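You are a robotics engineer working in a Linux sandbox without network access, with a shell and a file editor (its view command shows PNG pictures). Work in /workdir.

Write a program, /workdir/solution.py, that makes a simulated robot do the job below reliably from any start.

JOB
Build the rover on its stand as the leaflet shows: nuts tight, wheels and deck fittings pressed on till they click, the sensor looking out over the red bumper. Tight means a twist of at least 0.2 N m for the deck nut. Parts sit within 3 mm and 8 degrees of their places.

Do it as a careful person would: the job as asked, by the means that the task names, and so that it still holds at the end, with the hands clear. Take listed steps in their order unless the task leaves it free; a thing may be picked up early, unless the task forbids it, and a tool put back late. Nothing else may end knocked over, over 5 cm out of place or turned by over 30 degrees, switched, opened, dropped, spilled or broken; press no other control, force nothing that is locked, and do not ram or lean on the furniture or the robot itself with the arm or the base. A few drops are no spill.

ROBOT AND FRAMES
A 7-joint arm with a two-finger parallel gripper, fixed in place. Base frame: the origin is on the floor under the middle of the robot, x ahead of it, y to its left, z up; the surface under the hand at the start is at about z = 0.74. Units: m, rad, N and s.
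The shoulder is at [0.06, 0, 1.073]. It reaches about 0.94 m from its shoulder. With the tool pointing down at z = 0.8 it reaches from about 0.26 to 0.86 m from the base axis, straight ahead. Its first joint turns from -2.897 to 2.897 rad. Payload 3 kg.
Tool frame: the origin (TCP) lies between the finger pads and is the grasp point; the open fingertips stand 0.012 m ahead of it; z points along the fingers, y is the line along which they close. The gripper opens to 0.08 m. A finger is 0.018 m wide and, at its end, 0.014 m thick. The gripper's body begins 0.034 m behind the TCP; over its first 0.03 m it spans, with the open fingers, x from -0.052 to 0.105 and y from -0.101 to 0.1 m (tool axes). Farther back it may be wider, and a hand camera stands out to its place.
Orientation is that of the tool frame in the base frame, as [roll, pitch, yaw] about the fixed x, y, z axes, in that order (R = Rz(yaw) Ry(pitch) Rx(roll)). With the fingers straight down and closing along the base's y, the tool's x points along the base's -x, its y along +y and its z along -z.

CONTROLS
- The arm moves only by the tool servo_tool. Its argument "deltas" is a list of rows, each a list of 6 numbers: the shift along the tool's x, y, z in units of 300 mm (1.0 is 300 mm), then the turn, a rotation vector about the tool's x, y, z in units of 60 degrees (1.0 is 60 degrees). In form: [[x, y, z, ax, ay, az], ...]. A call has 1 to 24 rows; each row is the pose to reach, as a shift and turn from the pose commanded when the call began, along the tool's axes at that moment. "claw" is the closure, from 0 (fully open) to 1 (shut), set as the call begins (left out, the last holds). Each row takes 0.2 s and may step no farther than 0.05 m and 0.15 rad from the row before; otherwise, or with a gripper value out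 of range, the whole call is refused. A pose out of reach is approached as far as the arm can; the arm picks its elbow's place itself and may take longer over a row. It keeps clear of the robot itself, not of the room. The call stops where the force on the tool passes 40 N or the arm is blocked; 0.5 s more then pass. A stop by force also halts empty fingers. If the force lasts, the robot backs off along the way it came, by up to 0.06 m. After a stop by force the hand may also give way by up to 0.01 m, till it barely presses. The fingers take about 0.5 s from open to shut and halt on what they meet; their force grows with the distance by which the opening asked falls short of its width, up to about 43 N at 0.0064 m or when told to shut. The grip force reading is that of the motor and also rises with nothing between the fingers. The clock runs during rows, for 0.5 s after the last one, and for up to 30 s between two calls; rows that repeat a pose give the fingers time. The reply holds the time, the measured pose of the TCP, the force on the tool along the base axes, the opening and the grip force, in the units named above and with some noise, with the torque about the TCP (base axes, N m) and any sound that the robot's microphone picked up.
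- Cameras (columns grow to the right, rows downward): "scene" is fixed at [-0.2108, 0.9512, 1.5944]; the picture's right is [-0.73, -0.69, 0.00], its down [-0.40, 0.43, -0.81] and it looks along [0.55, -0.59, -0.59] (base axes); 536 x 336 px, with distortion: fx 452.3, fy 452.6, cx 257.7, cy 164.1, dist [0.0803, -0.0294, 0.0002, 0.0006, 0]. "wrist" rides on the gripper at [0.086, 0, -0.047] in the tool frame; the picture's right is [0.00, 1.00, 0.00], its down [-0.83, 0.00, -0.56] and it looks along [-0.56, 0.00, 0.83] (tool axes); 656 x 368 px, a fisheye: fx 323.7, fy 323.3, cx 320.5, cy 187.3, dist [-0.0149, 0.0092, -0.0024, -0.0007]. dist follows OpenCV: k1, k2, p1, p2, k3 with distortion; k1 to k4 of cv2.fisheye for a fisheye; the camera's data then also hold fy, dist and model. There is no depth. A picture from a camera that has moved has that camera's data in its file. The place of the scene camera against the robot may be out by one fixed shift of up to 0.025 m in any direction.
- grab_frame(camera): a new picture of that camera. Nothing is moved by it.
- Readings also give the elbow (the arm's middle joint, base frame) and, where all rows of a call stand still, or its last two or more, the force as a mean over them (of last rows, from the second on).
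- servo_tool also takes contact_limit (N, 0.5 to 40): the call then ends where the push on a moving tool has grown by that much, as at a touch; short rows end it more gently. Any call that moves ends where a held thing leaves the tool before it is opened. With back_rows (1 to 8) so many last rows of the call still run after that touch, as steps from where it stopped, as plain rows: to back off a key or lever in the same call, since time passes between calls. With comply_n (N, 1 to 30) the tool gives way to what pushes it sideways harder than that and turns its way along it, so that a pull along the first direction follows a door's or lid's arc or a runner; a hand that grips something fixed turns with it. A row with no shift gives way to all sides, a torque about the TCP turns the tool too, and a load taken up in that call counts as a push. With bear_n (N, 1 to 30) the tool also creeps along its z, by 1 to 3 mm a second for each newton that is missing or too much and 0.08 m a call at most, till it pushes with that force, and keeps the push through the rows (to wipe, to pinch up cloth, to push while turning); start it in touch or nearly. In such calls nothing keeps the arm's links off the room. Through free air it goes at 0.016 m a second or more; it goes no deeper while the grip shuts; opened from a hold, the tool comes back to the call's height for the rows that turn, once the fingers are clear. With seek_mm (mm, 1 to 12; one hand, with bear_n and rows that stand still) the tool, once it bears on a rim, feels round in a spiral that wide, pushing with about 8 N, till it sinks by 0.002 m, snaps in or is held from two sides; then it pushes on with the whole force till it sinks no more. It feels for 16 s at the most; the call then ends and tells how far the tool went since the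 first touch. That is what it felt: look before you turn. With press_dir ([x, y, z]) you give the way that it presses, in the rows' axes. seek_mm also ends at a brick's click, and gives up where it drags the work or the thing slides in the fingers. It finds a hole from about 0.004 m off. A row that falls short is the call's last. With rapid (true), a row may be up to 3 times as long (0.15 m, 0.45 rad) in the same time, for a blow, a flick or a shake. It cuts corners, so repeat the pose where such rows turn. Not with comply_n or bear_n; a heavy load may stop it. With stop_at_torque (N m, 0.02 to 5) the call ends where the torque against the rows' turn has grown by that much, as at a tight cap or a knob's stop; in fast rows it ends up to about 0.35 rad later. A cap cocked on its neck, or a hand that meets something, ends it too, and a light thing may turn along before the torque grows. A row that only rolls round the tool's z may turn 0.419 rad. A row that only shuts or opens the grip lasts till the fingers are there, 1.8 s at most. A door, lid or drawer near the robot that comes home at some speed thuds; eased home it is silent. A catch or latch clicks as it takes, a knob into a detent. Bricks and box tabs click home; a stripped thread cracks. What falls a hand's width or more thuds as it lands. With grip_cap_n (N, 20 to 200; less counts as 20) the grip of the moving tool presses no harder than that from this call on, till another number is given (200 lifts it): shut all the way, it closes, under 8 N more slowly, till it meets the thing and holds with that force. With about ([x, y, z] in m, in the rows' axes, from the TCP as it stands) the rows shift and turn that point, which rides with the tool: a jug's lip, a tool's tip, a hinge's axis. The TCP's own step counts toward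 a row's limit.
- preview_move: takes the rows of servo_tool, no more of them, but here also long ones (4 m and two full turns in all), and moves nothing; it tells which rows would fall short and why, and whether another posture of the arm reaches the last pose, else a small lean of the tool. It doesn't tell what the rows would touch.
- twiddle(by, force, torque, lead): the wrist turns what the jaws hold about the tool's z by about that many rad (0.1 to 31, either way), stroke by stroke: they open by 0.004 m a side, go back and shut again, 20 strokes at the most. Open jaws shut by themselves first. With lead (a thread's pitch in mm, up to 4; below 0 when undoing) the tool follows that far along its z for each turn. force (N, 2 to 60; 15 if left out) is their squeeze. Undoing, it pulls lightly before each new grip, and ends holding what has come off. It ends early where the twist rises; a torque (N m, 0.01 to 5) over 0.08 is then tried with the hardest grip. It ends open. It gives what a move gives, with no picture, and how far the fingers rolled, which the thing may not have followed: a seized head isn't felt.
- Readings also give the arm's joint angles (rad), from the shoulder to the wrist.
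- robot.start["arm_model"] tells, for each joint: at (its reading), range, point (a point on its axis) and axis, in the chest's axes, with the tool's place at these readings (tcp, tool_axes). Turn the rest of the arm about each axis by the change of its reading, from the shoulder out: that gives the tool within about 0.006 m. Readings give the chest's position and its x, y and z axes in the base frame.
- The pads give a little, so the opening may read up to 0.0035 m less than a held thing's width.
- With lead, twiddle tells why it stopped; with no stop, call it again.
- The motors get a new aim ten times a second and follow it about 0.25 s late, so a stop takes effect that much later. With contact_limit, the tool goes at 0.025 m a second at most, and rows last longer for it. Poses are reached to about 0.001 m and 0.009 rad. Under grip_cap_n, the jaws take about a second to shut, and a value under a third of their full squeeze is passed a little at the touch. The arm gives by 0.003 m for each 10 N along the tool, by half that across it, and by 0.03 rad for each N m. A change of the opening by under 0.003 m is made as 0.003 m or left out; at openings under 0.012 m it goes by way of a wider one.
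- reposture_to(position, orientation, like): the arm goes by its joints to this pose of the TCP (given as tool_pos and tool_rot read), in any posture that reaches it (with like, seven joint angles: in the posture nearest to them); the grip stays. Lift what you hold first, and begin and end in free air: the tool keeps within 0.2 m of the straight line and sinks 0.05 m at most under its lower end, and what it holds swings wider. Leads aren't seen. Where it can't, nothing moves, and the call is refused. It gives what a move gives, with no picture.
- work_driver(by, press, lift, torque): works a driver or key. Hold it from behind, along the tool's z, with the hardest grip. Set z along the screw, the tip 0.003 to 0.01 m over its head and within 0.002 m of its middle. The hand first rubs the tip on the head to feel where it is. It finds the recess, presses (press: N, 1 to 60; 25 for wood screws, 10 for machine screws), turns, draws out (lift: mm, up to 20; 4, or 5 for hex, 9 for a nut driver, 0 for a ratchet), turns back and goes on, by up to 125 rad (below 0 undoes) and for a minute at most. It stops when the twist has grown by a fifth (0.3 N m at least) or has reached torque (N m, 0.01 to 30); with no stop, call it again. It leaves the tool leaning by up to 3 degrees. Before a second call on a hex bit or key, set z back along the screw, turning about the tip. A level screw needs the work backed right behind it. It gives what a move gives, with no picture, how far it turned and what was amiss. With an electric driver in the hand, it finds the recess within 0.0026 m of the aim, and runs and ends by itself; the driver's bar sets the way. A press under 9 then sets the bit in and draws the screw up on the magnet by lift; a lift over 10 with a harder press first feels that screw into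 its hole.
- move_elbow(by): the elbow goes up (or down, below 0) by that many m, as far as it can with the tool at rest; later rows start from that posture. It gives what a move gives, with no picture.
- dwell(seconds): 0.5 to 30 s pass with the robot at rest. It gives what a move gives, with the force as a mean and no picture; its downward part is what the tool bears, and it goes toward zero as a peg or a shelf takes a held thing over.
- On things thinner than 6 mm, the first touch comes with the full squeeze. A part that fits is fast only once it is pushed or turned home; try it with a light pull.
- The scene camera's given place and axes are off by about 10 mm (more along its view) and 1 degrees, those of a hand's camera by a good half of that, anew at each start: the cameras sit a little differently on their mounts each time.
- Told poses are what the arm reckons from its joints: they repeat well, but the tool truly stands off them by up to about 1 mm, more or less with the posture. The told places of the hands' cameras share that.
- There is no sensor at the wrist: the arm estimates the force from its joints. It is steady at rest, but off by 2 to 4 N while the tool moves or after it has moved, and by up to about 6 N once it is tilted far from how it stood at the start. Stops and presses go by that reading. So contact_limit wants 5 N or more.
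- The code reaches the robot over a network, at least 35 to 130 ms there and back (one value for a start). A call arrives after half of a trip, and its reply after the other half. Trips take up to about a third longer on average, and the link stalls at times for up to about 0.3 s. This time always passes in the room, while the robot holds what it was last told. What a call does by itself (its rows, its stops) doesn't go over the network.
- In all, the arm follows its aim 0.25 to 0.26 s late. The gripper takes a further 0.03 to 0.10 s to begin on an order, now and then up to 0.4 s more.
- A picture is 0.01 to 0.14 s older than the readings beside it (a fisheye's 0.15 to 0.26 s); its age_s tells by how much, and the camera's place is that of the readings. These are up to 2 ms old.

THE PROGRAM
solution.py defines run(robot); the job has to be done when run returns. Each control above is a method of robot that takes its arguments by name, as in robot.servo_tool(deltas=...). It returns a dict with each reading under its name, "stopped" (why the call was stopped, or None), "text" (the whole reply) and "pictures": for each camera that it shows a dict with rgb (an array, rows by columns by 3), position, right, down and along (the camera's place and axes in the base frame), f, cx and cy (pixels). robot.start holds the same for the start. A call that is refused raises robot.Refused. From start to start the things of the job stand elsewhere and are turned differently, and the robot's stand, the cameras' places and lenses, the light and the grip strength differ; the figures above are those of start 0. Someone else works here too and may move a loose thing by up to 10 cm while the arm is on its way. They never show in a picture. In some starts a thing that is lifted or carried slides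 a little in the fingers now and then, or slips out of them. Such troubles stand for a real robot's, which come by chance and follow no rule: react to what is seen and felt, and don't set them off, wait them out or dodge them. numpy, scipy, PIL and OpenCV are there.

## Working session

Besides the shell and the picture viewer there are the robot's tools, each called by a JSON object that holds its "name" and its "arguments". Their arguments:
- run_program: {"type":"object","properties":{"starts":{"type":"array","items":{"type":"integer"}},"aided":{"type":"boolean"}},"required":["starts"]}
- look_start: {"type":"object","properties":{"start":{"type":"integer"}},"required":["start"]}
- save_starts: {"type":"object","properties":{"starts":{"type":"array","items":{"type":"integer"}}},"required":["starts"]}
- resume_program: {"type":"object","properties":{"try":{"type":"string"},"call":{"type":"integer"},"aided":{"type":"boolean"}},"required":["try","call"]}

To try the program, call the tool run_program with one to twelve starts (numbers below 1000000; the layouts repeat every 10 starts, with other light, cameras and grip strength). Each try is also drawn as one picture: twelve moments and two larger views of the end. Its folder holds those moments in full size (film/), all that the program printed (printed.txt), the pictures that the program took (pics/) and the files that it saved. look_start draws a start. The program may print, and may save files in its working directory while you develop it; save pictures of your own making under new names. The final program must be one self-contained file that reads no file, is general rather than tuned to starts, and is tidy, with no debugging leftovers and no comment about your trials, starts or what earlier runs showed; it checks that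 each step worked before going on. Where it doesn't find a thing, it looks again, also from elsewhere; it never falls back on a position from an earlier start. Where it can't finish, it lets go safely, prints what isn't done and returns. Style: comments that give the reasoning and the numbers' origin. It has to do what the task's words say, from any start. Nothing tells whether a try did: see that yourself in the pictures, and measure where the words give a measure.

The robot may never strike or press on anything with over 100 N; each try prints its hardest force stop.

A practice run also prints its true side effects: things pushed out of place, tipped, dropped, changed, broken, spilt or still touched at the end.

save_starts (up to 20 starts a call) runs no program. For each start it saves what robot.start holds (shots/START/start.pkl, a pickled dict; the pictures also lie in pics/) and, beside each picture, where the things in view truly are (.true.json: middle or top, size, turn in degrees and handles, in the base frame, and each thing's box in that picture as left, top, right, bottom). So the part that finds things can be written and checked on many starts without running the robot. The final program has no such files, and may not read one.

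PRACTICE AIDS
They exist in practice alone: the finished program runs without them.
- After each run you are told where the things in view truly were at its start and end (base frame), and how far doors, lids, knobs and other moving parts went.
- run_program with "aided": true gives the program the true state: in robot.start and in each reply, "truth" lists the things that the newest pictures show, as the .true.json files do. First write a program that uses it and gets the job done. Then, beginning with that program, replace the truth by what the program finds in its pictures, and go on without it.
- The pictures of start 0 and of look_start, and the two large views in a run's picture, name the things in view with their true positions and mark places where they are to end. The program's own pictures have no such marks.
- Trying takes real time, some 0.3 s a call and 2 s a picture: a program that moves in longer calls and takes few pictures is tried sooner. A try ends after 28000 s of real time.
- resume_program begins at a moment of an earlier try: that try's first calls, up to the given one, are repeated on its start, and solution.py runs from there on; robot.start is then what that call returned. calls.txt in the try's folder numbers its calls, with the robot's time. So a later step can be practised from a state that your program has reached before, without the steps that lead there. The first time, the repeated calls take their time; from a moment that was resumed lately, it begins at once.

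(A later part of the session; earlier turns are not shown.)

{"name": "run_program", "arguments": {"starts": [31000,31111,31222,31333,31444,31555,31666,31777,31888,31999,32121,32343], "aided": false}}

```text
start 31000: the program ran to its end; ended at 1199 s after 412 calls; force stops 0; side effects: none; picture: runs/022_start31000/film.png
truly, at the start (base frame, m): power pack middle [0.572, 0.292, 0.749], turned -106.0 degrees; drive motor middle [0.453, 0.334, 0.751], turned 4.0 degrees; drive motor middle [0.331, 0.385, 0.751], turned 172.0 degrees; drive motor middle [0.312, 0.313, 0.751], turned 19.0 degrees; drive motor middle [0.537, 0.397, 0.751], turned 173.0 degrees; rover deck middle [0.481, -0.001, 0.75], turned -89.0 degrees; spacer middle [0.448, 0.245, 0.751], turned -12.0 degrees; spacer middle [0.448, 0.537, 0.751], turned -49.0 degrees; rover wheel middle [0.524, 0.487, 0.773], turned 30.0 degrees; rover wheel middle [0.434, -0.176, 0.773], turned 8.0 degrees; rover wheel middle [0.61, 0.537, 0.773], turned 30.0 degrees; rover wheel middle [0.533, -0.163, 0.773], turned 8.0 degrees; deck nut middle [0.549, -0.097, 0.747], turned -8.0 degrees; beacon light middle [0.29, 0.238, 0.748], turned 14.0 degrees; deck nut middle [0.451, -0.256, 0.747], turned -37.0 degrees; beacon light middle [0.456, -0.106, 0.748], turned -161.0 degrees
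truly, at the end (base frame, m): drive motor middle [0.493, 0.228, 0.805], turned -180.0 degrees; rover deck middle [0.443, 0.18, 0.826], turned -90.0 degrees; rover wheel middle [0.396, 0.245, 0.805], turned 4.0 degrees; rover wheel middle [0.396, 0.114, 0.805], turned 4.0 degrees; rover wheel middle [0.512, 0.245, 0.805], turned 5.0 degrees; rover wheel middle [0.512, 0.114, 0.805], turned 5.0 degrees; deck nut middle [0.402, 0.179, 0.827], turned -74.0 degrees; beacon light middle [0.359, 0.142, 0.832], turned 60.0 degrees; deck nut middle [0.506, 0.179, 0.827], turned -64.0 degrees; beacon light middle [0.36, 0.218, 0.832], turned 93.0 degrees; control unit middle [0.455, 0.18, 0.831], turned 89.0 degrees; distance sensor middle [0.359, 0.18, 0.843], turned -90.0 degrees; rover chassis middle [0.454, 0.179, 0.812], turned -90.0 degrees; leaflet middle [0.769, 0.113, 0.873], turned -93.0 degrees; wheel cradle middle [0.48, -0.17, 0.745], turned -82.0 degrees
The rover is built.

start 31111: the program ran to its end; ended at 1178 s after 425 calls; force stops 0; side effects: none; picture: runs/022_start31111/film.png
truly, at the start (base frame, m): power pack middle [0.582, 0.344, 0.749], turned -161.0 degrees; drive motor middle [0.557, 0.225, 0.751], turned 40.0 degrees; drive motor middle [0.314, 0.163, 0.751], turned -130.0 degrees; drive motor middle [0.439, 0.157, 0.751], turned 31.0 degrees; drive motor middle [0.473, 0.314, 0.751], turned -135.0 degrees; rover deck middle [0.795, -0.036, 0.75], turned -49.0 degrees; spacer middle [0.625, 0.254, 0.751], turned -176.0 degrees; spacer middle [0.497, 0.44, 0.751], turned 172.0 degrees; rover wheel middle [0.317, 0.282, 0.773], turned 60.0 degrees; rover wheel middle [0.834, -0.151, 0.773], turned 50.0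 degrees; rover wheel middle [0.366, 0.368, 0.773], turned 60.0 degrees; rover wheel middle [0.898, -0.075, 0.773], turned 50.0 degrees; deck nut middle [0.723, 0.088, 0.747], turned -68.0 degrees; beacon light middle [0.575, -0.076, 0.748], turned 98.0 degrees; deck nut middle [0.647, 0.014, 0.747], turned 143.0 degrees; beacon light middle [0.556, -0.023, 0.748], turned -130.0 degrees
truly, at the end (base frame, m): drive motor middle [0.68, 0.09, 0.805], turned -133.0 degrees; drive motor middle [0.61, 0.157, 0.805], turned -133.0 degrees; drive motor middle [0.627, 0.034, 0.805], turned 46.0 degrees; drive motor middle [0.557, 0.1, 0.805], turned 47.0 degrees; rover deck middle [0.61, 0.087, 0.826], turned -44.0 degrees; rover wheel middle [0.531, 0.098, 0.805], turned 51.0 degrees; rover wheel middle [0.706, 0.092, 0.805], turned -149.0 degrees; rover wheel middle [0.627, 0.008, 0.805], turned -132.0 degrees; rover wheel middle [0.611, 0.183, 0.805], turned -132.0 degrees; deck nut middle [0.655, 0.133, 0.827], turned -126.0 degrees; beacon light middle [0.525, 0.053, 0.832], turned -26.0 degrees; deck nut middle [0.583, 0.058, 0.827], turned 76.0 degrees; beacon light middle [0.58, 0.001, 0.832], turned -90.0 degrees; control unit middle [0.619, 0.095, 0.831], turned 136.0 degrees; distance sensor middle [0.552, 0.026, 0.843], turned -44.0 degrees; rover chassis middle [0.619, 0.095, 0.812], turned -44.0 degrees
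The rover is built.

start 31222: the program ran to its end; ended at 1418 s after 586 calls; force stops 0; side effects: none; picture: runs/022_start31222/film.png
truly, at the start (base frame, m): power pack middle [0.13, 0.767, 0.749], turned -38.0 degrees; drive motor middle [0.263, 0.573, 0.751], turned 67.0 degrees; drive motor middle [0.142, 0.53, 0.751], turned -139.0 degrees; drive motor middle [0.231, 0.338, 0.751], turned 8.0 degrees; drive motor middle [0.191, 0.452, 0.751], turned -120.0 degrees; rover deck middle [0.455, 0.351, 0.75], turned -51.0 degrees; spacer middle [0.352, 0.61, 0.751], turned 51.0 degrees; spacer middle [0.058, 0.515, 0.751], turned 60.0 degrees; rover wheel middle [-0.009, 0.636, 0.773], turned 32.0 degrees; rover wheel middle [0.501, 0.211, 0.773], turned 19.0 degrees; rover wheel middle [0.076, 0.688, 0.773], turned 32.0 degrees; rover wheel middle [0.596, 0.244, 0.773], turned 19.0 degrees; deck nut middle [0.743, 0.354, 0.747], turned -77.0 degrees; beacon light middle [0.447, 0.49, 0.748], turned 56.0 degrees; deck nut middle [0.322, 0.169, 0.747], turned -85.0 degrees; beacon light middle [0.477, 0.115, 0.748], turned -139.0 degrees
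truly, at the end (base frame, m): power pack middle [0.336, 0.448, 0.803], turned 135.0 degrees; drive motor middle [0.192, 0.544, 0.757], turned 151.0 degrees; drive motor middle [0.329, 0.51, 0.805], turned -135.0 degrees; drive motor middle [0.342, 0.386, 0.805], turned 45.0 degrees; drive motor middle [0.274, 0.454, 0.805], turned 46.0 degrees; rover deck middle [0.455, 0.351, 0.75], turned -51.0 degrees; spacer middle [0.352, 0.61, 0.751], turned 51.0 degrees; spacer middle [0.058, 0.515, 0.751], turned 60.0 degrees; rover wheel middle [-0.009, 0.636, 0.773], turned 32.0 degrees; rover wheel middle [0.501, 0.211, 0.773], turned 19.0 degrees; rover wheel middle [0.076, 0.688, 0.773], turned 32.0 degrees; rover wheel middle [0.596, 0.244, 0.773], turned 19.0 degrees; deck nut middle [0.743, 0.354, 0.747], turned -77.0 degrees; beacon light middle [0.447, 0.49, 0.748], turned 56.0 degrees; deck nut middle [0.322, 0.169, 0.747], turned -85.0 degrees; beacon light middle [0.477, 0.115, 0.748], turned -139.0 degrees
Trying again, because the motor did not find its seat.
Trying again, because the part slipped out.
Trying again, because the motor did not find its seat.
Trying again, because the part slipped out.
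Trying again, because the motor is not where it was.
Trying again, because the motor is not where it was.
Trying again, because the motor is not where it was.
Trying again, because the motor is not where it was.
Trying again, because the motor is not where it was.
Trying again, because the motor is not where it was.
Trying again, because the motor is not where it was.
Trying again, because the motor is not where it was.
Trying again, because the motor is not where it was.
Trying again, because the motor is not where it was.
Trying again, because the motor is not where it was.
Trying again, because the motor is not where it was.
Trying again, because the motor is not where it was.
Trying again, because the motor is not where it was.
Trying again, because the motor is not where it was.
Trying again, because the motor is not where it was.
Trying again, because the motor is not where it was.
Trying again, because the motor is not where it was.
Trying again, because the motor is not where it was.
Trying again, because the motor is not where it was.
Trying again, because the motor is not where it was.
Trying again, because the motor is not where it was.
Trying again, because the motor is not where it was.
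Trying again, because the motor is not where it was.
Trying again, because the motor is not where it was.
Trying again, because the motor is not where it was.
Trying again, because the motor is not where it was.
Trying again, because the motor is not where it was.
Trying again, because the motor is not where it was.
Trying again, because the motor is not where it was.
Trying again, because the motor is not where it was.
Giving up, because a motor could not be fitted.
Not fitted: motor, spacer, spacer, deck, nut, nut, wheel, wheel, wheel, wheel, control unit, beacon, beacon, sensor.

start 31333: the program ran to its end; ended at 1425 s after 462 calls; force stops 0; side effects: none; picture: runs/022_start31333/film.png
truly, at the start (base frame, m): power pack middle [0.401, 0.656, 0.749], turned 73.0 degrees; drive motor middle [0.305, 0.609, 0.751], turned 45.0 degrees; drive motor middle [0.218, 0.603, 0.751], turned -149.0 degrees; drive motor middle [0.33, 0.545, 0.751], turned 42.0 degrees; drive motor middle [0.276, 0.699, 0.751], turned -154.0 degrees; rover deck middle [0.473, 0.332, 0.75], turned -139.0 degrees; spacer middle [0.467, 0.744, 0.751], turned 75.0 degrees; spacer middle [0.488, 0.608, 0.751], turned 13.0 degrees; rover wheel middle [0.119, 0.714, 0.773], turned 69.0 degrees; rover wheel middle [0.657, 0.264, 0.773], turned 52.0 degrees; rover wheel middle [0.154, 0.808, 0.773], turned 69.0 degrees; rover wheel middle [0.718, 0.343, 0.773], turned 52.0 degrees; deck nut middle [0.67, 0.476, 0.747], turned -112.0 degrees; beacon light middle [0.214, 0.529, 0.748], turned -124.0 degrees; deck nut middle [0.261, 0.482, 0.747], turned -157.0 degrees; beacon light middle [0.55, 0.219, 0.748], turned 172.0 degrees
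truly, at the end (base frame, m): rover deck middle [0.398, 0.512, 0.826], turned -45.0 degrees; rover wheel middle [0.319, 0.525, 0.805], turned 49.0 degrees; rover wheel middle [0.494, 0.513, 0.805], turned 49.0 degrees; rover wheel middle [0.401, 0.607, 0.805], turned 46.0 degrees; rover wheel middle [0.411, 0.432, 0.805], turned 49.0 degrees; deck nut middle [0.443, 0.556, 0.827], turned -174.0 degrees; beacon light middle [0.312, 0.48, 0.832], turned 131.0 degrees; deck nut middle [0.369, 0.483, 0.827], turned 157.0 degrees; beacon light middle [0.366, 0.426, 0.832], turned 45.0 degrees; control unit middle [0.406, 0.52, 0.831], turned -45.0 degrees; distance sensor middle [0.338, 0.453, 0.843], turned -46.0 degrees; rover chassis middle [0.406, 0.519, 0.812], turned -45.0 degrees; leaflet middle [0.643, 0.767, 0.873], turned -45.0 degrees
Trying again, because the part slipped out.
The rover is built.

start 31444: the program ran to its end; ended at 1204 s after 411 calls; force stops 0; side effects: none; picture: runs/022_start31444/film.png
truly, at the start (base frame, m): power pack middle [0.277, 0.768, 0.749], turned -45.0 degrees; drive motor middle [0.365, 0.562, 0.751], turned 66.0 degrees; drive motor middle [0.172, 0.579, 0.751], turned -160.0 degrees; drive motor middle [0.283, 0.382, 0.751], turned 20.0 degrees; drive motor middle [0.257, 0.525, 0.751], turned -110.0 degrees; rover deck middle [0.546, 0.367, 0.75], turned -44.0 degrees; spacer middle [0.307, 0.457, 0.751], turned -35.0 degrees; spacer middle [0.244, 0.628, 0.751], turned -83.0 degrees; rover wheel middle [0.036, 0.666, 0.773], turned 18.0 degrees; rover wheel middle [0.649, 0.274, 0.773], turned 40.0 degrees; rover wheel middle [0.131, 0.697, 0.773], turned 18.0 degrees; rover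 wheel middle [0.726, 0.338, 0.773], turned 40.0 degrees; deck nut middle [0.216, 0.417, 0.747], turned -79.0 degrees; beacon light middle [0.525, 0.11, 0.748], turned -18.0 degrees; deck nut middle [0.483, 0.169, 0.747], turned -129.0 degrees; beacon light middle [0.581, 0.105, 0.748], turned -115.0 degrees
truly, at the end (base frame, m): rover deck middle [0.398, 0.439, 0.826], turned -45.0 degrees; rover wheel middle [0.401, 0.536, 0.805], turned 50.0 degrees; rover wheel middle [0.413, 0.361, 0.805], turned 50.0 degrees; rover wheel middle [0.319, 0.454, 0.805], turned 50.0 degrees; rover wheel middle [0.494, 0.443, 0.805], turned 50.0 degrees; deck nut middle [0.443, 0.485, 0.827], turned -135.0 degrees; beacon light middle [0.366, 0.353, 0.832], turned 134.0 degrees; deck nut middle [0.37, 0.411, 0.827], turned -119.0 degrees; beacon light middle [0.313, 0.407, 0.832], turned 26.0 degrees; control unit middle [0.407, 0.448, 0.831], turned 135.0 degrees; distance sensor middle [0.339, 0.38, 0.843], turned -45.0 degrees; rover chassis middle [0.407, 0.448, 0.812], turned -45.0 degrees; leaflet middle [0.558, 0.735, 0.873], turned -53.0 degrees; wheel cradle middle [0.685, 0.304, 0.745], turned -50.0 degrees
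Trying again, because the part slipped out.
Trying again, because the part slipped out.
Trying again, because the part slipped out.
The rover is built.

start 31555: the program ran to its end; ended at 1317 s after 448 calls; force stops 0; side effects: none; picture: runs/022_start31555/film.png
truly, at the start (base frame, m): power pack middle [0.096, 0.677, 0.749], turned -34.0 degrees; drive motor middle [0.231, 0.622, 0.751], turned 37.0 degrees; drive motor middle [0.047, 0.612, 0.751], turned -134.0 degrees; drive motor middle [0.2, 0.521, 0.751], turned 46.0 degrees; drive motor middle [0.248, 0.751, 0.751], turned -160.0 degrees; rover deck middle [0.461, 0.4, 0.75], turned -53.0 degrees; spacer middle [0.156, 0.787, 0.751], turned 47.0 degrees; spacer middle [0.272, 0.546, 0.751], turned 69.0 degrees; rover wheel middle [0.016, 0.733, 0.773], turned 63.0 degrees; rover wheel middle [0.546, 0.287, 0.773], turned 16.0 degrees; rover wheel middle [0.061, 0.822, 0.773], turned 63.0 degrees; rover wheel middle [0.642, 0.315, 0.773], turned 16.0 degrees; deck nut middle [0.58, 0.52, 0.747], turned -23.0 degrees; beacon light middle [0.466, 0.131, 0.748], turned -61.0 degrees; deck nut middle [0.651, 0.209, 0.747], turned 18.0 degrees; beacon light middle [0.386, 0.632, 0.748], turned -171.0 degrees
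truly, at the end (base frame, m): rover deck middle [0.326, 0.512, 0.826], turned -47.0 degrees; rover wheel middle [0.248, 0.527, 0.805], turned 48.0 degrees; rover wheel middle [0.339, 0.432, 0.805], turned 48.0 degrees; rover wheel middle [0.332, 0.608, 0.805], turned 45.0 degrees; rover wheel middle [0.423, 0.512, 0.805], turned 49.0 degrees; deck nut middle [0.373, 0.556, 0.827], turned -12.0 degrees; beacon light middle [0.24, 0.482, 0.832], turned 87.0 degrees; deck nut middle [0.298, 0.484, 0.827], turned 24.0 degrees; beacon light middle [0.292, 0.427, 0.832], turned -18.0 degrees; control unit middle [0.335, 0.52, 0.831], turned 133.0 degrees; distance sensor middle [0.265, 0.454, 0.843], turned -46.0 degrees; rover chassis middle [0.335, 0.52, 0.812], turned -46.0 degrees; leaflet middle [0.57, 0.722, 0.873], turned -46.0 degrees; wheel cradle middle [0.593, 0.301, 0.745], turned -74.0 degrees
Trying again, because the nut does not sit on its seat.
Trying again, because the control unit did not come along.
The rover is built.

start 31666: the program ran to its end; ended at 1036 s after 381 calls; force stops 0; side effects: none; picture: runs/022_start31666/film.png
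truly, at the start (base frame, m): power pack middle [0.002, 0.695, 0.749], turned 105.0 degrees; drive motor middle [0.385, 0.57, 0.751], turned 34.0 degrees; drive motor middle [0.121, 0.495, 0.751], turned -136.0 degrees; drive motor middle [0.214, 0.497, 0.751], turned 61.0 degrees; drive motor middle [0.298, 0.464, 0.751], turned -100.0 degrees; rover deck middle [0.482, 0.368, 0.75], turned -46.0 degrees; spacer middle [0.268, 0.391, 0.751], turned -168.0 degrees; spacer middle [0.227, 0.85, 0.751], turned 121.0 degrees; rover wheel middle [0.106, 0.607, 0.773], turned 57.0 degrees; rover wheel middle [0.567, 0.204, 0.773], turned 42.0 degrees; rover wheel middle [0.16, 0.691, 0.773], turned 57.0 degrees; rover wheel middle [0.641, 0.271, 0.773], turned 42.0 degrees; deck nut middle [0.344, 0.283, 0.747], turned 127.0 degrees; beacon light middle [0.463, 0.588, 0.748], turned -44.0 degrees; deck nut middle [0.416, 0.238, 0.747], turned -170.0 degrees; beacon light middle [0.514, 0.083, 0.748], turned 3.0 degrees
truly, at the end (base frame, m): drive motor middle [0.345, 0.457, 0.805], turned 43.0 degrees; drive motor middle [0.402, 0.511, 0.805], turned -137.0 degrees; rover deck middle [0.398, 0.44, 0.826], turned -46.0 degrees; rover wheel middle [0.319, 0.457, 0.805], turned 48.0 degrees; rover wheel middle [0.41, 0.361, 0.805], turned 49.0 degrees; rover wheel middle [0.404, 0.537, 0.805], turned 48.0 degrees; rover wheel middle [0.494, 0.441, 0.805], turned 48.0 degrees; deck nut middle [0.444, 0.485, 0.827], turned 83.0 degrees; beacon light middle [0.312, 0.41, 0.832], turned -122.0 degrees; deck nut middle [0.369, 0.413, 0.827], turned -164.0 degrees; beacon light middle [0.364, 0.355, 0.832], turned 91.0 degrees; control unit middle [0.407, 0.448, 0.831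], turned 134.0 degrees; distance sensor middle [0.337, 0.382, 0.843], turned -46.0 degrees; rover chassis middle [0.407, 0.449, 0.812], turned -46.0 degrees; leaflet middle [0.543, 0.733, 0.873], turned -39.0 degrees; wheel cradle middle [0.602, 0.236, 0.745], turned -48.0 degrees
The rover is built.

start 31777: the program ran to its end; ended at 1184 s after 421 calls; force stops 0; side effects: none; picture: runs/022_start31777/film.png
truly, at the start (base frame, m): power pack middle [0.427, 0.706, 0.749], turned -118.0 degrees; drive motor middle [0.377, 0.629, 0.751], turned 31.0 degrees; drive motor middle [0.219, 0.686, 0.751], turned -139.0 degrees; drive motor middle [0.3, 0.557, 0.751], turned 40.0 degrees; drive motor middle [0.327, 0.726, 0.751], turned -124.0 degrees; rover deck middle [0.594, 0.443, 0.75], turned -52.0 degrees; spacer middle [0.114, 0.769, 0.751], turned 41.0 degrees; spacer middle [0.21, 0.561, 0.751], turned -122.0 degrees; rover wheel middle [0.259, 0.768, 0.773], turned 50.0 degrees; rover wheel middle [0.655, 0.233, 0.773], turned 62.0 degrees; rover wheel middle [0.323, 0.845, 0.773], turned 50.0 degrees; rover wheel middle [0.702, 0.321, 0.773], turned 62.0 degrees; deck nut middle [0.697, 0.12, 0.747], turned -17.0 degrees; beacon light middle [0.893, 0.284, 0.748], turned 25.0 degrees; deck nut middle [0.362, 0.455, 0.747], turned 65.0 degrees; beacon light middle [0.465, 0.335, 0.748], turned 70.0 degrees
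truly, at the end (base frame, m): drive motor middle [0.539, 0.513, 0.805], turned -136.0 degrees; drive motor middle [0.484, 0.458, 0.805], turned 45.0 degrees; rover deck middle [0.47, 0.511, 0.826], turned -46.0 degrees; rover wheel middle [0.474, 0.607, 0.805], turned 46.0 degrees; rover wheel middle [0.483, 0.432, 0.805], turned 49.0 degrees; rover wheel middle [0.39, 0.526, 0.805], turned 45.0 degrees; rover wheel middle [0.565, 0.513, 0.805], turned 49.0 degrees; deck nut middle [0.441, 0.483, 0.827], turned -14.0 degrees; beacon light middle [0.437, 0.426, 0.832], turned 36.0 degrees; deck nut middle [0.515, 0.556, 0.827], turned 16.0 degrees; beacon light middle [0.384, 0.48, 0.832], turned 160.0 degrees; control unit middle [0.478, 0.519, 0.831], turned 135.0 degrees; distance sensor middle [0.41, 0.452, 0.843], turned -46.0 degrees; rover chassis middle [0.478, 0.52, 0.812], turned -46.0 degrees; leaflet middle [0.618, 0.808, 0.873], turned -37.0 degrees; wheel cradle middle [0.681, 0.281, 0.745], turned -29.0 degrees
The rover is built.

start 31888: the program ran to its end; ended at 1287 s after 515 calls; force stops 0; side effects: none; picture: runs/022_start31888/film.png
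truly, at the start (base frame, m): power pack middle [0.441, 0.665, 0.749], turned 124.0 degrees; drive motor middle [0.375, 0.698, 0.751], turned 54.0 degrees; drive motor middle [0.193, 0.602, 0.751], turned -170.0 degrees; drive motor middle [0.28, 0.527, 0.751], turned 55.0 degrees; drive motor middle [0.268, 0.696, 0.751], turned -168.0 degrees; rover deck middle [0.489, 0.43, 0.75], turned -56.0 degrees; spacer middle [0.468, 0.621, 0.751], turned -112.0 degrees; spacer middle [0.106, 0.611, 0.751], turned -47.0 degrees; rover wheel middle [0.048, 0.7, 0.773], turned 26.0 degrees; rover wheel middle [0.569, 0.264, 0.773], turned 77.0 degrees; rover wheel middle [0.138, 0.744, 0.773], turned 26.0 degrees; rover wheel middle [0.592, 0.361, 0.773], turned 77.0 degrees; deck nut middle [0.746, 0.304, 0.747], turned 37.0 degrees; beacon light middle [0.479, 0.242, 0.748], turned 170.0 degrees; deck nut middle [0.54, 0.13, 0.747], turned -53.0 degrees; beacon light middle [0.638, 0.226, 0.748], turned 122.0 degrees
truly, at the end (base frame, m): power pack middle [0.405, 0.52, 0.803], turned 135.0 degrees; drive motor middle [0.347, 0.528, 0.807], turned 45.0 degrees; drive motor middle [0.412, 0.458, 0.805], turned 45.0 degrees; drive motor middle [0.399, 0.581, 0.805], turned -135.0 degrees; drive motor middle [0.467, 0.513, 0.805], turned -135.0 degrees; rover deck middle [0.489, 0.43, 0.75], turned -56.0 degrees; spacer middle [0.248, 0.583, 0.747], turned 150.0 degrees; spacer middle [0.368, 0.483, 0.805], turned -126.0 degrees; rover wheel middle [0.048, 0.7, 0.773], turned 26.0 degrees; rover wheel middle [0.569, 0.264, 0.773], turned 77.0 degrees; rover wheel middle [0.138, 0.744, 0.773], turned 26.0 degrees; rover wheel middle [0.592, 0.361, 0.773], turned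 77.0 degrees; deck nut middle [0.746, 0.304, 0.747], turned 37.0 degrees; beacon light middle [0.479, 0.242, 0.748], turned 170.0 degrees; deck nut middle [0.54, 0.13, 0.747], turned -53.0 degrees; beacon light middle [0.638, 0.226, 0.748], turned 122.0 degrees
Trying again, because the motor is not where it was.
Trying again, because the motor did not find its seat.
Trying again, because the part slipped out.
Trying again, because there is no way to take a motor.
Trying again, because the motor is not where it was.
Trying again, because the spacer is not where it was.
Trying again, because the spacer is not where it was.
Trying again, because the spacer is not where it was.
Trying again, because the part slipped out.
Trying again, because the spacer is not where it was.
Trying again, because the spacer is not where it was.
Trying again, because the spacer is not where it was.
Trying again, because the spacer is not where it was.
Trying again, because the spacer is not where it was.
Trying again, because the spacer is not where it was.
Trying again, because the spacer is not where it was.
Trying again, because the spacer is not where it was.
Trying again, because the spacer is not where it was.
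Trying again, because the spacer is not where it was.
Trying again, because the spacer is not where it was.
Trying again, because the spacer is not where it was.
Trying again, because the spacer is not where it was.
Trying again, because the spacer is not where it was.
Trying again, because the spacer is not where it was.
Trying again, because the spacer is not where it was.
Trying again, because the spacer is not where it was.
Trying again, because the spacer is not where it was.
Trying again, because the spacer is not where it was.
Trying again, because the spacer is not where it was.
Trying again, because the spacer is not where it was.
Trying again, because the spacer is not where it was.
Trying again, because the spacer is not where it was.
Giving up, because a spacer could not be fitted.
Not fitted: spacer, deck, nut, nut, wheel, wheel, wheel, wheel, control unit, beacon, beacon, sensor.

start 31999: the program ran to its end; ended at 1108 s after 394 calls; force stops 0; side effects: none; picture: runs/022_start31999/film.png
truly, at the start (base frame, m): power pack middle [0.519, 0.601, 0.749], turned -147.0 degrees; drive motor middle [0.393, 0.535, 0.751], turned 38.0 degrees; drive motor middle [0.24, 0.58, 0.751], turned -123.0 degrees; drive motor middle [0.291, 0.53, 0.751], turned 26.0 degrees; drive motor middle [0.34, 0.659, 0.751], turned -151.0 degrees; rover deck middle [0.666, 0.36, 0.75], turned 44.0 degrees; spacer middle [0.378, 0.385, 0.751], turned 111.0 degrees; spacer middle [0.244, 0.476, 0.751], turned 176.0 degrees; rover wheel middle [0.268, 0.691, 0.773], turned 58.0 degrees; rover wheel middle [0.592, 0.127, 0.773], turned 60.0 degrees; rover wheel middle [0.321, 0.776, 0.773], turned 58.0 degrees; rover wheel middle [0.642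, 0.214, 0.773], turned 60.0 degrees; deck nut middle [0.676, 0.1, 0.747], turned 123.0 degrees; beacon light middle [0.752, 0.242, 0.748], turned 171.0 degrees; deck nut middle [0.614, 0.55, 0.747], turned 143.0 degrees; beacon light middle [0.781, 0.205, 0.748], turned -38.0 degrees
truly, at the end (base frame, m): rover deck middle [0.468, 0.441, 0.826], turned -46.0 degrees; rover wheel middle [0.472, 0.536, 0.805], turned 49.0 degrees; rover wheel middle [0.564, 0.442, 0.805], turned 49.0 degrees; rover wheel middle [0.39, 0.456, 0.805], turned 46.0 degrees; rover wheel middle [0.482, 0.362, 0.805], turned 50.0 degrees; deck nut middle [0.44, 0.413, 0.827], turned 62.0 degrees; beacon light middle [0.382, 0.41, 0.832], turned -140.0 degrees; deck nut middle [0.514, 0.486, 0.827], turned 18.0 degrees; beacon light middle [0.436, 0.355, 0.832], turned -106.0 degrees; control unit middle [0.477, 0.449, 0.831], turned 134.0 degrees; distance sensor middle [0.408, 0.382, 0.843], turned -46.0 degrees; rover chassis middle [0.477, 0.449, 0.812], turned -45.0 degrees; leaflet middle [0.713, 0.683, 0.873], turned -47.0 degrees; wheel cradle middle [0.617, 0.17, 0.745], turned -30.0 degrees; wheel cradle middle [0.292, 0.733, 0.745], turned -32.0 degrees
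Trying again, because the beacon is not where it was.
Trying again, because the beacon is not squarely in the fingers.
Trying again, because the sensor is not where it was.
The rover is built.

start 32121: the program ran to its end; ended at 1202 s after 423 calls; force stops 0; side effects: none; picture: runs/022_start32121/film.png
truly, at the start (base frame, m): power pack middle [0.582, 0.344, 0.749], turned -161.0 degrees; drive motor middle [0.557, 0.225, 0.751], turned 40.0 degrees; drive motor middle [0.314, 0.163, 0.751], turned -130.0 degrees; drive motor middle [0.439, 0.157, 0.751], turned 31.0 degrees; drive motor middle [0.473, 0.314, 0.751], turned -135.0 degrees; rover deck middle [0.795, -0.036, 0.75], turned -49.0 degrees; spacer middle [0.625, 0.254, 0.751], turned -176.0 degrees; spacer middle [0.497, 0.44, 0.751], turned 172.0 degrees; rover wheel middle [0.317, 0.282, 0.773], turned 60.0 degrees; rover wheel middle [0.834, -0.151, 0.773], turned 50.0 degrees; rover wheel middle [0.366, 0.368, 0.773], turned 60.0 degrees; rover wheel middle [0.898, -0.075, 0.773], turned 50.0 degrees; deck nut middle [0.723, 0.088, 0.747], turned -68.0 degrees; beacon light middle [0.575, -0.076, 0.748], turned 98.0 degrees; deck nut middle [0.647, 0.014, 0.747], turned 143.0 degrees; beacon light middle [0.556, -0.023, 0.748], turned -130.0 degrees
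truly, at the end (base frame, m): drive motor middle [0.612, 0.156, 0.805], turned -134.0 degrees; drive motor middle [0.557, 0.101, 0.805], turned 46.0 degrees; rover deck middle [0.61, 0.086, 0.826], turned -44.0 degrees; rover wheel middle [0.531, 0.1, 0.805], turned 51.0 degrees; rover wheel middle [0.626, 0.007, 0.805], turned 51.0 degrees; rover wheel middle [0.613, 0.182, 0.805], turned 50.0 degrees; rover wheel middle [0.707, 0.09, 0.805], turned -137.0 degrees; deck nut middle [0.656, 0.132, 0.827], turned -125.0 degrees; beacon light middle [0.525, 0.053, 0.832], turned 57.0 degrees; deck nut middle [0.583, 0.058, 0.827], turned 71.0 degrees; beacon light middle [0.58, 0.0, 0.832], turned -104.0 degrees; control unit middle [0.619, 0.094, 0.831], turned 136.0 degrees; distance sensor middle [0.552, 0.026, 0.843], turned -45.0 degrees; rover chassis middle [0.619, 0.095, 0.812], turned -45.0 degrees; leaflet middle [0.902, 0.236, 0.873], turned -42.0 degrees; wheel cradle middle [0.863, -0.116, 0.745], turned -40.0 degrees
Trying again, because the beacon is not where it was.
The rover is built.

start 32343: the program ran to its end; ended at 1197 s after 434 calls; force stops 0; side effects: none; picture: runs/022_start32343/film.png
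truly, at the start (base frame, m): power pack middle [0.401, 0.656, 0.749], turned 73.0 degrees; drive motor middle [0.305, 0.609, 0.751], turned 45.0 degrees; drive motor middle [0.218, 0.603, 0.751], turned -149.0 degrees; drive motor middle [0.33, 0.545, 0.751], turned 42.0 degrees; drive motor middle [0.276, 0.699, 0.751], turned -154.0 degrees; rover deck middle [0.473, 0.332, 0.75], turned -139.0 degrees; spacer middle [0.467, 0.744, 0.751], turned 75.0 degrees; spacer middle [0.488, 0.608, 0.751], turned 13.0 degrees; rover wheel middle [0.119, 0.714, 0.773], turned 69.0 degrees; rover wheel middle [0.657, 0.264, 0.773], turned 52.0 degrees; rover wheel middle [0.154, 0.808, 0.773], turned 69.0 degrees; rover wheel middle [0.718, 0.343, 0.773], turned 52.0 degrees; deck nut middle [0.67, 0.476, 0.747], turned -112.0 degrees; beacon light middle [0.214, 0.529, 0.748], turned -124.0 degrees; deck nut middle [0.261, 0.482, 0.747], turned -157.0 degrees; beacon light middle [0.55, 0.219, 0.748], turned 172.0 degrees
truly, at the end (base frame, m): rover deck middle [0.398, 0.511, 0.826], turned -45.0 degrees; rover wheel middle [0.319, 0.524, 0.805], turned 50.0 degrees; rover wheel middle [0.494, 0.514, 0.805], turned 50.0 degrees; rover wheel middle [0.401, 0.607, 0.805], turned 47.0 degrees; rover wheel middle [0.413, 0.431, 0.805], turned 50.0 degrees; deck nut middle [0.443, 0.556, 0.827], turned -121.0 degrees; beacon light middle [0.313, 0.48, 0.832], turned 141.0 degrees; deck nut middle [0.37, 0.482, 0.827], turned 180.0 degrees; beacon light middle [0.366, 0.425, 0.832], turned -31.0 degrees; control unit middle [0.407, 0.519, 0.831], turned -45.0 degrees; distance sensor middle [0.339, 0.452, 0.843], turned -46.0 degrees; rover chassis middle [0.407, 0.519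, 0.812], turned -45.0 degrees; leaflet middle [0.643, 0.767, 0.873], turned -45.0 degrees
Trying again, because the power pack is not squarely in the fingers.
Trying again, because the motor did not come along.
The rover is built.
```

```bash
cd /workdir && ls && wc -l src/* && grep -c . v/syn1.txt v/syn2.txt; grep -h FAIL v/syn1.txt v/syn2.txt | head -20; ls runs | tail -30
```

```text
dev
pics
runs
shots
solution.py
src
src_bak1
src_bak2
src_bak3
src_bak4
src_bak5
start0
v
   103 src/a_geom.py
   208 src/b_solid.py
   138 src/c_shapes.py
   204 src/d_picture.py
   358 src/e_find.py
   316 src/f_arm.py
   279 src/g_plan.py
   229 src/h_scene.py
   221 src/i_job.py
   168 src/j_job.py
   164 src/z_dev.py
  2388 total
v/syn1.txt:73
v/syn2.txt:33
  FAIL 212 the arm finds no way to get there sensor at [-137.   32.] r0.69 lean 50 op+11 w22 cost 7.3 ~~~~^^^^^^^^^^^^^^^^^^^^^^^^^^^^^^^^^^^^^^^^
  FAIL 222 the arm finds no way to get there sensor at [130.   3.] r0.43 lean 20 op+11 w56 cost 13.7 ~~~~^^^^^^^^^^^^^^^^^^^^^^^^^^^^^^^^^^^^^^^^
  FAIL 222 the arm finds no way to get there sensor at [130.   3.] r0.43 lean 20 op+11 w56 cost 13.7 ~~~~^^^^^^^^^^^^^^^^^^^^^^^^^^^^^^^^^^^^^^^^
  FAIL 222 the arm finds no way to get there sensor at [130.   3.] r0.43 lean 20 op+11 w56 cost 13.7 ~~~~^^^^^^^^^^^^^^^^^^^^^^^^^^^^^^^^^^^^^^^^
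  FAIL 222 the arm finds no way to get there sensor at [130.   3.] r0.43 lean 20 op+11 w56 cost 13.7 ~~~~^^^^^^^^^^^^^^^^^^^^^^^^^^^^^^^^^^^^^^^^
  FAIL 222 there is no way to take a sensor [(array([130.,   3.]), 0.4)]
  FAIL 227 there is no way to take a spacer [(array([-110.,   -9.]), 0.78), (array([-145.,  -16.]), 0.81)]
  FAIL 231 there is no way to take a nut [(array([-177.,  251.]), 0.86)]
  FAIL 246 there is no way to take a beacon [(array([ 5., 66.]), 0.56)]
  FAIL 251 there is no way to take a beacon [(array([ 49., -65.]), 0.49)]
017_start120
017_start123
017_start125
017_start127
017_start129
018_start123
019_start123
020_start114
021_start2040
021_start2151
021_start2262
021_start2373
021_start2484
021_start2595
021_start2606
021_start2717
021_start2828
021_start2939
022_start31000
022_start31111
022_start31222
022_start31333
022_start31444
022_start31555
022_start31666
022_start31777
022_start31888
022_start31999
022_start32121
022_start32343
```

```bash
cd /workdir && cat src/h_scene.py
```

```text
# ---------------------------------------------------------------------------
# What lies where
# ---------------------------------------------------------------------------
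HIGH, CLOSE = 0.38, 0.21  # viewing distances: from above the leaflet, and for exact poses
ON_SEAT = np.r_[[0.7 * MM] * 3, [1 * DEG] * 3]  # the play of a part on its seat


class Scene:
    def __init__(self, arm):
        self.arm = arm
        self.chassis = self.leaflet = self.table = None
        self.fixed, self.parts = [], []

    def bodies(self, *but):
        return [b for b in self.fixed + self.parts if b is not self.arm.load and b not in but]

    def room(self, *but):
        return Room(self.bodies(*but), self.leaflet)

    def loose(self, kind=None):
        return [p for p in self.parts if not p.fitted and kind in (None, p.kind)]

    def at(self, x, y):
        """The point on the table at this place in the chassis' axes."""
        return np.r_[apply(self.chassis.T, [x, y, 0])[:2], TABLE_Z]

    def look(self, target, distance, facing=None, tilt=15, part=None):
        """A picture of the target, as nearly from this distance, heading and tilt as the arm can; None if it can't.

        If the target is a part, views in which other things hide it count as worse."""
        facing = heading(target) if facing is None else facing
        room, views = self.room(), []
        turns = 0, 25, -25, 50, -50, 90, -90, 130, -130
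        for more, turned, steeper in itertools.product((0, 0.05, 0.1), turns, (0, 15, 30)):
            ahead = level(facing + turned * DEG)
            along = np.sin((tilt + steeper) * DEG) * ahead - np.cos((tilt + steeper) * DEG) * EZ
            camera = frame(along, np.cross(ahead, along), target - (distance + more) * along)
            hiding = 250 * hidden(part, camera[:3, 3], self.bodies(part)) if part else 0
            views.append((500 * more + abs(turned) + 1.2 * steeper + hiding, camera @ inv(CAMERA)))
        views = [T for _, T in sorted(views, key=lambda v: v[0]) if room.height(T) > room.floor + 0.012]
        views = [T for T, strain in zip(views, self.arm.strain(views, room)) if strain < 2.5]
        for T in itertools.islice((T for T in views if room.clearance(T, OPEN) > 0.9 * FAR), 4):
            try:
                self.arm.travel(T, room)
                return self.arm.picture()
            except Trouble as trouble:
                note("look:", trouble)  #D
                continue
        return None

    def find_chassis(self):
        """Look at the blue patches of the first pictures, then all over the table.  Returns a picture of it."""
        first = self.arm.reading["pictures"]
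        pictures = Picture(first["scene"]), Picture(first["wrist"], hand=fingers(self.arm.T, self.arm.opening))
        patches = [b for p in pictures for b in blobs(p, p.labels, ROVER.key, ROVER.rests[0][2, 3])]
        spots = [spot for spot, area in sorted(patches, key=lambda b: -b[1])
                 if area > 0.002 and 0.3 < np.hypot(*spot[:2]) < 0.9]
        for spot in spots[:3] + [0.6 * level(a * DEG) for a in (0, 30, -30, 60, -60)]:
            picture = self.look(np.r_[spot[:2], TABLE_Z], HIGH)
            found = search(ROVER, 1, [picture], [], lambda p: True) if picture else []
            note("chassis", spot, [p.score for p in found])  #D
            if found and found[0].score > 0.2:
                self.chassis = found[0]
                self.fixed = [self.chassis, Body(STAND, self.chassis.T)]
                return picture
        raise Trouble("the chassis is nowhere to be seen")

    def survey(self):
        """Find the chassis, the leaflet and the parts, and true up the camera's mount on the way."""
        pictures = [self.find_chassis()]
        back = heading(-self.chassis.T[:, 0])
        pictures += [self.look(self.at(-0.03, y), HIGH) for y in (-0.16, -0.36, 0.16, 0.36)]
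        pictures = [p for p in pictures if p]
        self.leaflet = find_leaflet(pictures, self.chassis)
        if not self.leaflet:
            pictures += filter(None, [self.look(self.at(-0.2, y), HIGH + 0.05, back) for y in (0.15, -0.15)])
            self.leaflet = find_leaflet(pictures, self.chassis)
        if not self.leaflet:
            raise Trouble("the leaflet, which the arm has to keep off, is nowhere to be seen")
        middle = self.chassis.middle
        close = [p for p in (self.look(middle, CLOSE, back + a * DEG, tilt) for a, tilt in
                             ((100, 20), (55, 35), (0, 15), (-55, 35), (-100, 20))) if p]
        for views in (close, close + pictures):
            self.arm.mount, share = calibrate(self.chassis, views, self.fixed[1:], self.arm.mount)
            self.fixed[1].T = self.chassis.T
            for picture in pictures:
                picture.T = picture.told @ self.arm.mount
        note("mount", self.arm.mount[:3, 3] / MM, rotvec(self.arm.mount) / MM, share, self.chassis.T[:3, 3])  #D
        if share < 0.4:
            raise Trouble("the chassis does not look as the leaflet shows it")
        self.gather(pictures + close)
        self.sweep()
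        for wheel in self.loose(KINDS["wheel"]):
            under = shift(*wheel.T[:2, 3], TABLE_Z) @ rot_z(heading(wheel.T[:, 2]) + np.pi / 2)
            self.fixed.append(Body(CRADLE, under))
        outline = np.vstack([b.points[:, :2] for b in self.bodies()])
        self.table = cv2.convexHull(outline.astype(np.float32))

    def sweep(self):
        """While parts are missing, look the whole work place over from one side and then from the other."""
        for turned in (45, -45):
            if self.missing():
                spots = [self.at(x, y) for y in (-0.4, -0.2, 0, 0.2, 0.4) for x in (0.13, -0.13)]
                views = [self.look(spot, 0.27, heading(spot) + turned * DEG, 20) for spot in spots]
                views = [p for p in views if p]
                self.gather(views, fallen=True)
                for spot in spots[::3]:
                    self.gather_askew(views, spot)

    def missing(self):
        return {kind: n for kind in KINDS.values() if (n := kind.count - sum(p.kind is kind for p in self.parts)) > 0}

    def on_table(self, spots, margin=-0.01):
        """Which spots are on the work place and not on or behind the leaflet, whose print shows the parts too."""
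        x, y, _ = apply(inv(self.chassis.T), spots).T
        _, aside, before = apply(inv(self.leaflet.T), spots).T
        return (-0.33 < x) & (x < 0.4) & (abs(y) < 0.7) & ((before > margin) | (abs(aside) > LEAFLET_WIDTH / 2 + 0.04))

    def around(self, spot, radius):
        return lambda spots: self.on_table(spots, 0.02) & (np.linalg.norm((spots - spot)[..., :2], axis=-1) < radius)

    def gather(self, pictures, fallen=False):
        """Add the missing parts that these pictures show.  A doubtful one gets a close look first."""
        doubtful = []
        for kind, wanted in self.missing().items():
            found = search(kind, wanted, pictures, self.bodies() + [self.leaflet], self.on_table, fallen)
            note("gather", kind.name, [round(p.score, 2) for p in found])  #D
            self.parts += [p for p in found[:wanted] if p.score > SURE]
            doubtful += [p for p in found[:wanted + 2] if p.score <= SURE]
        for guess in sorted(doubtful, key=lambda p: -p.score):
            if guess.kind in self.missing() and not any(overlap(guess, p) for p in near(guess, self.parts, 0)):
                picture = self.look(guess.middle, CLOSE - 0.03, part=guess)
                found = search(guess.kind, 1, [picture], self.bodies() + [self.leaflet],
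                               lambda spot: np.linalg.norm(spot - guess.middle) < 0.03, fallen) if picture else []
                note("close", guess.kind.name, guess.middle, guess.score, [round(p.score, 2) for p in found])  #D
                self.parts += [p for p in found[:1] if p.score > FAIR]

    def gather_askew(self, pictures, spot):
        """Add a missing part that lies on or against something near the spot, if close looks bear it out."""
        for kind in self.missing():
            known = self.bodies() + [self.leaflet]
            views = [p for p in pictures if np.linalg.norm(p.eye - spot) < 0.45 and p.inside(p.project(spot))]
            part = rummage(kind, views[:5], known, self.around(spot, 0.2)) if views else None
            note("askew", kind.name, part and (part.score, part.share, part.middle))  #D
            if part and part.score > 0.12:
                views = self.views(part.middle, CLOSE - 0.03, (0, 75, -75), part)
                again = rummage(kind, views, known, self.around(part.middle, 0.06)) if len(views) > 1 else None
                judge(part, views, known, ASKEW, reaches=WIDE)
                part = again if again and again.score * again.weight > part.score * part.weight else part
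                note("askew close", part.score, part.share, mm(part.T), truly(part))  #D
                if len(views) > 1 and part.score > (0.15 if part.share > 0.7 else 0.8 * FAIR):
                    part.vouched = True
                    self.parts.append(part)

    def confirm(self, part, pictures):
        """Fit a loose part anew to close pictures.  Returns whether it is still there."""
        others = self.bodies(part)
        rivals = [Part(part.kind, part.T @ flip) for flip in part.kind.flips]
        rivals = [p for p in rivals if abs(p.points[:, 2].min() - part.points[:, 2].min()) < MM]
        # Some views hardly tell a part from its flipped self; then what was seen before stands.
        best = max(rivals, key=lambda p: judge(p, pictures, others, reaches=WIDE) + 0.07 * (p is rivals[0]))
        note("confirm", part.kind.name, [round(float(p.score), 2) for p in rivals], best.share, mm(inv(part.T) @ best.T), truly(best))  #D
        # In the hand's shadow the paints may fail, but not the edges.
        there = bool(best.score > FAIR or best.share > (0.5 if len(pictures) > 1 else 0.3 if part.vouched else 0.65))
        part.weight = best.weight
        if part.vouched and len(pictures) == 1 and part.weight < GLIMPSE:  # it is hidden from here, but was just seen
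            return True
        if there:  # how a round part is turned about its axis can't be seen, so that stays as it was
            part.T = best.T if part.kind.fold else frame(best.T[:3, 2], part.T[:3, 0], best.T[:3, 3])
        return there

    def views(self, spot, distance, turns=(0, 60, -60), part=None):
        return [p for p in (self.look(spot, distance, heading(spot) + a * DEG, 25, part) for a in turns) if p]

    def look_under_rover(self):
        """Slanting pictures from all four sides show what has rolled under the rover's edge, into its shade."""
        edges = [self.at(x, y) for x, y in ((0.08, 0), (0, 0.05), (-0.08, 0), (0, -0.05))]
        pictures = [p for p in (self.look(e + 0.03 * EZ, 0.22, heading(self.at(0, 0) - e), 40) for e in edges) if p]
        self.gather(pictures, fallen=True)
        self.gather_askew(pictures, self.chassis.middle)
        spots = [self.at(x, y) for x in np.arange(-0.14, 0.15, 0.04) for y in np.arange(-0.12, 0.13, 0.04)]
        for kind in self.missing():
            part = trace(kind, pictures, self.bodies(), spots) if kind.key == COLOUR["white"] else None
            if part and part.share > 0.4:  # chance outlines stay under that
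                part.vouched = self.confirm(part, self.views(part.middle, CLOSE, (0, 75, -75), part) + pictures)
                self.parts += [part] * part.vouched

    def review(self, spot):
        """Look a place over: strike off the loose parts that are gone from it, and find what is missing."""
        spot = np.r_[spot[:2], TABLE_Z + 0.02]
        pictures = self.views(spot, 0.25)
        self.refit_rover(pictures)
        for part in self.loose():
            if np.linalg.norm(part.middle - spot) < 0.16 and seeing(part, pictures, 3):
                part.vouched = self.confirm(part, seeing(part, pictures, 3))
                if not part.vouched and (part.weight > GLIMPSE or part.failed):  # else it is merely hidden
                    self.parts.remove(part)
        self.gather(pictures, fallen=True)
        self.gather_askew(pictures, spot)
        if self.missing() and np.linalg.norm(spot - self.chassis.middle) < 0.3:
            self.look_under_rover()
        self.sweep()

    def seated(self, part, offset=0):
        """Whether the part is seen on its seat, or this far off; if one picture leaves a doubt, from more sides."""
        def share(pictures):
            seen = Part(part.kind, moved(part.T, offset))
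            result = fit(seen, pictures, near(part, self.bodies()), ON_SEAT, reaches=(3, 2, 2))
            note("seated", part.kind.name, *result, mm(inv(part.T) @ seen.T), truly(part))  #D
            return result[0]

        return share([self.arm.picture()]) > 0.3 or share(self.views(part.middle, CLOSE)) > 0.2

    def refit_rover(self, pictures):
        """The chassis has about a millimetre of play in its stand.  Follow it, with all that is on it."""
        fitted = [p for p in self.parts if p.fitted]
        decks = [p for p in fitted if p.kind.name == "deck"]
        body = decks[0] if decks else self.chassis
        seen = Body(body.shape, body.T)
        others = self.bodies(body) + ([self.arm.load] if self.arm.load else [])
        share, weight = fit(seen, pictures, others, np.array([1.5 * MM, 1.5 * MM, 0.01 * MM, 1e-5, 1e-5, 1.5 * DEG]))
        note("rover", share, weight, mm(inv(body.T) @ seen.T), truly(seen))  #D
        if share > 0.5 and weight > 30:
            change = seen.T @ inv(body.T)
            change = frame(EZ, change[:3, 0], change[:3, 3])  # squared up, or rounding errors would treble each time
            for part in [self.chassis] + fitted:
                part.T = change @ part.T
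```

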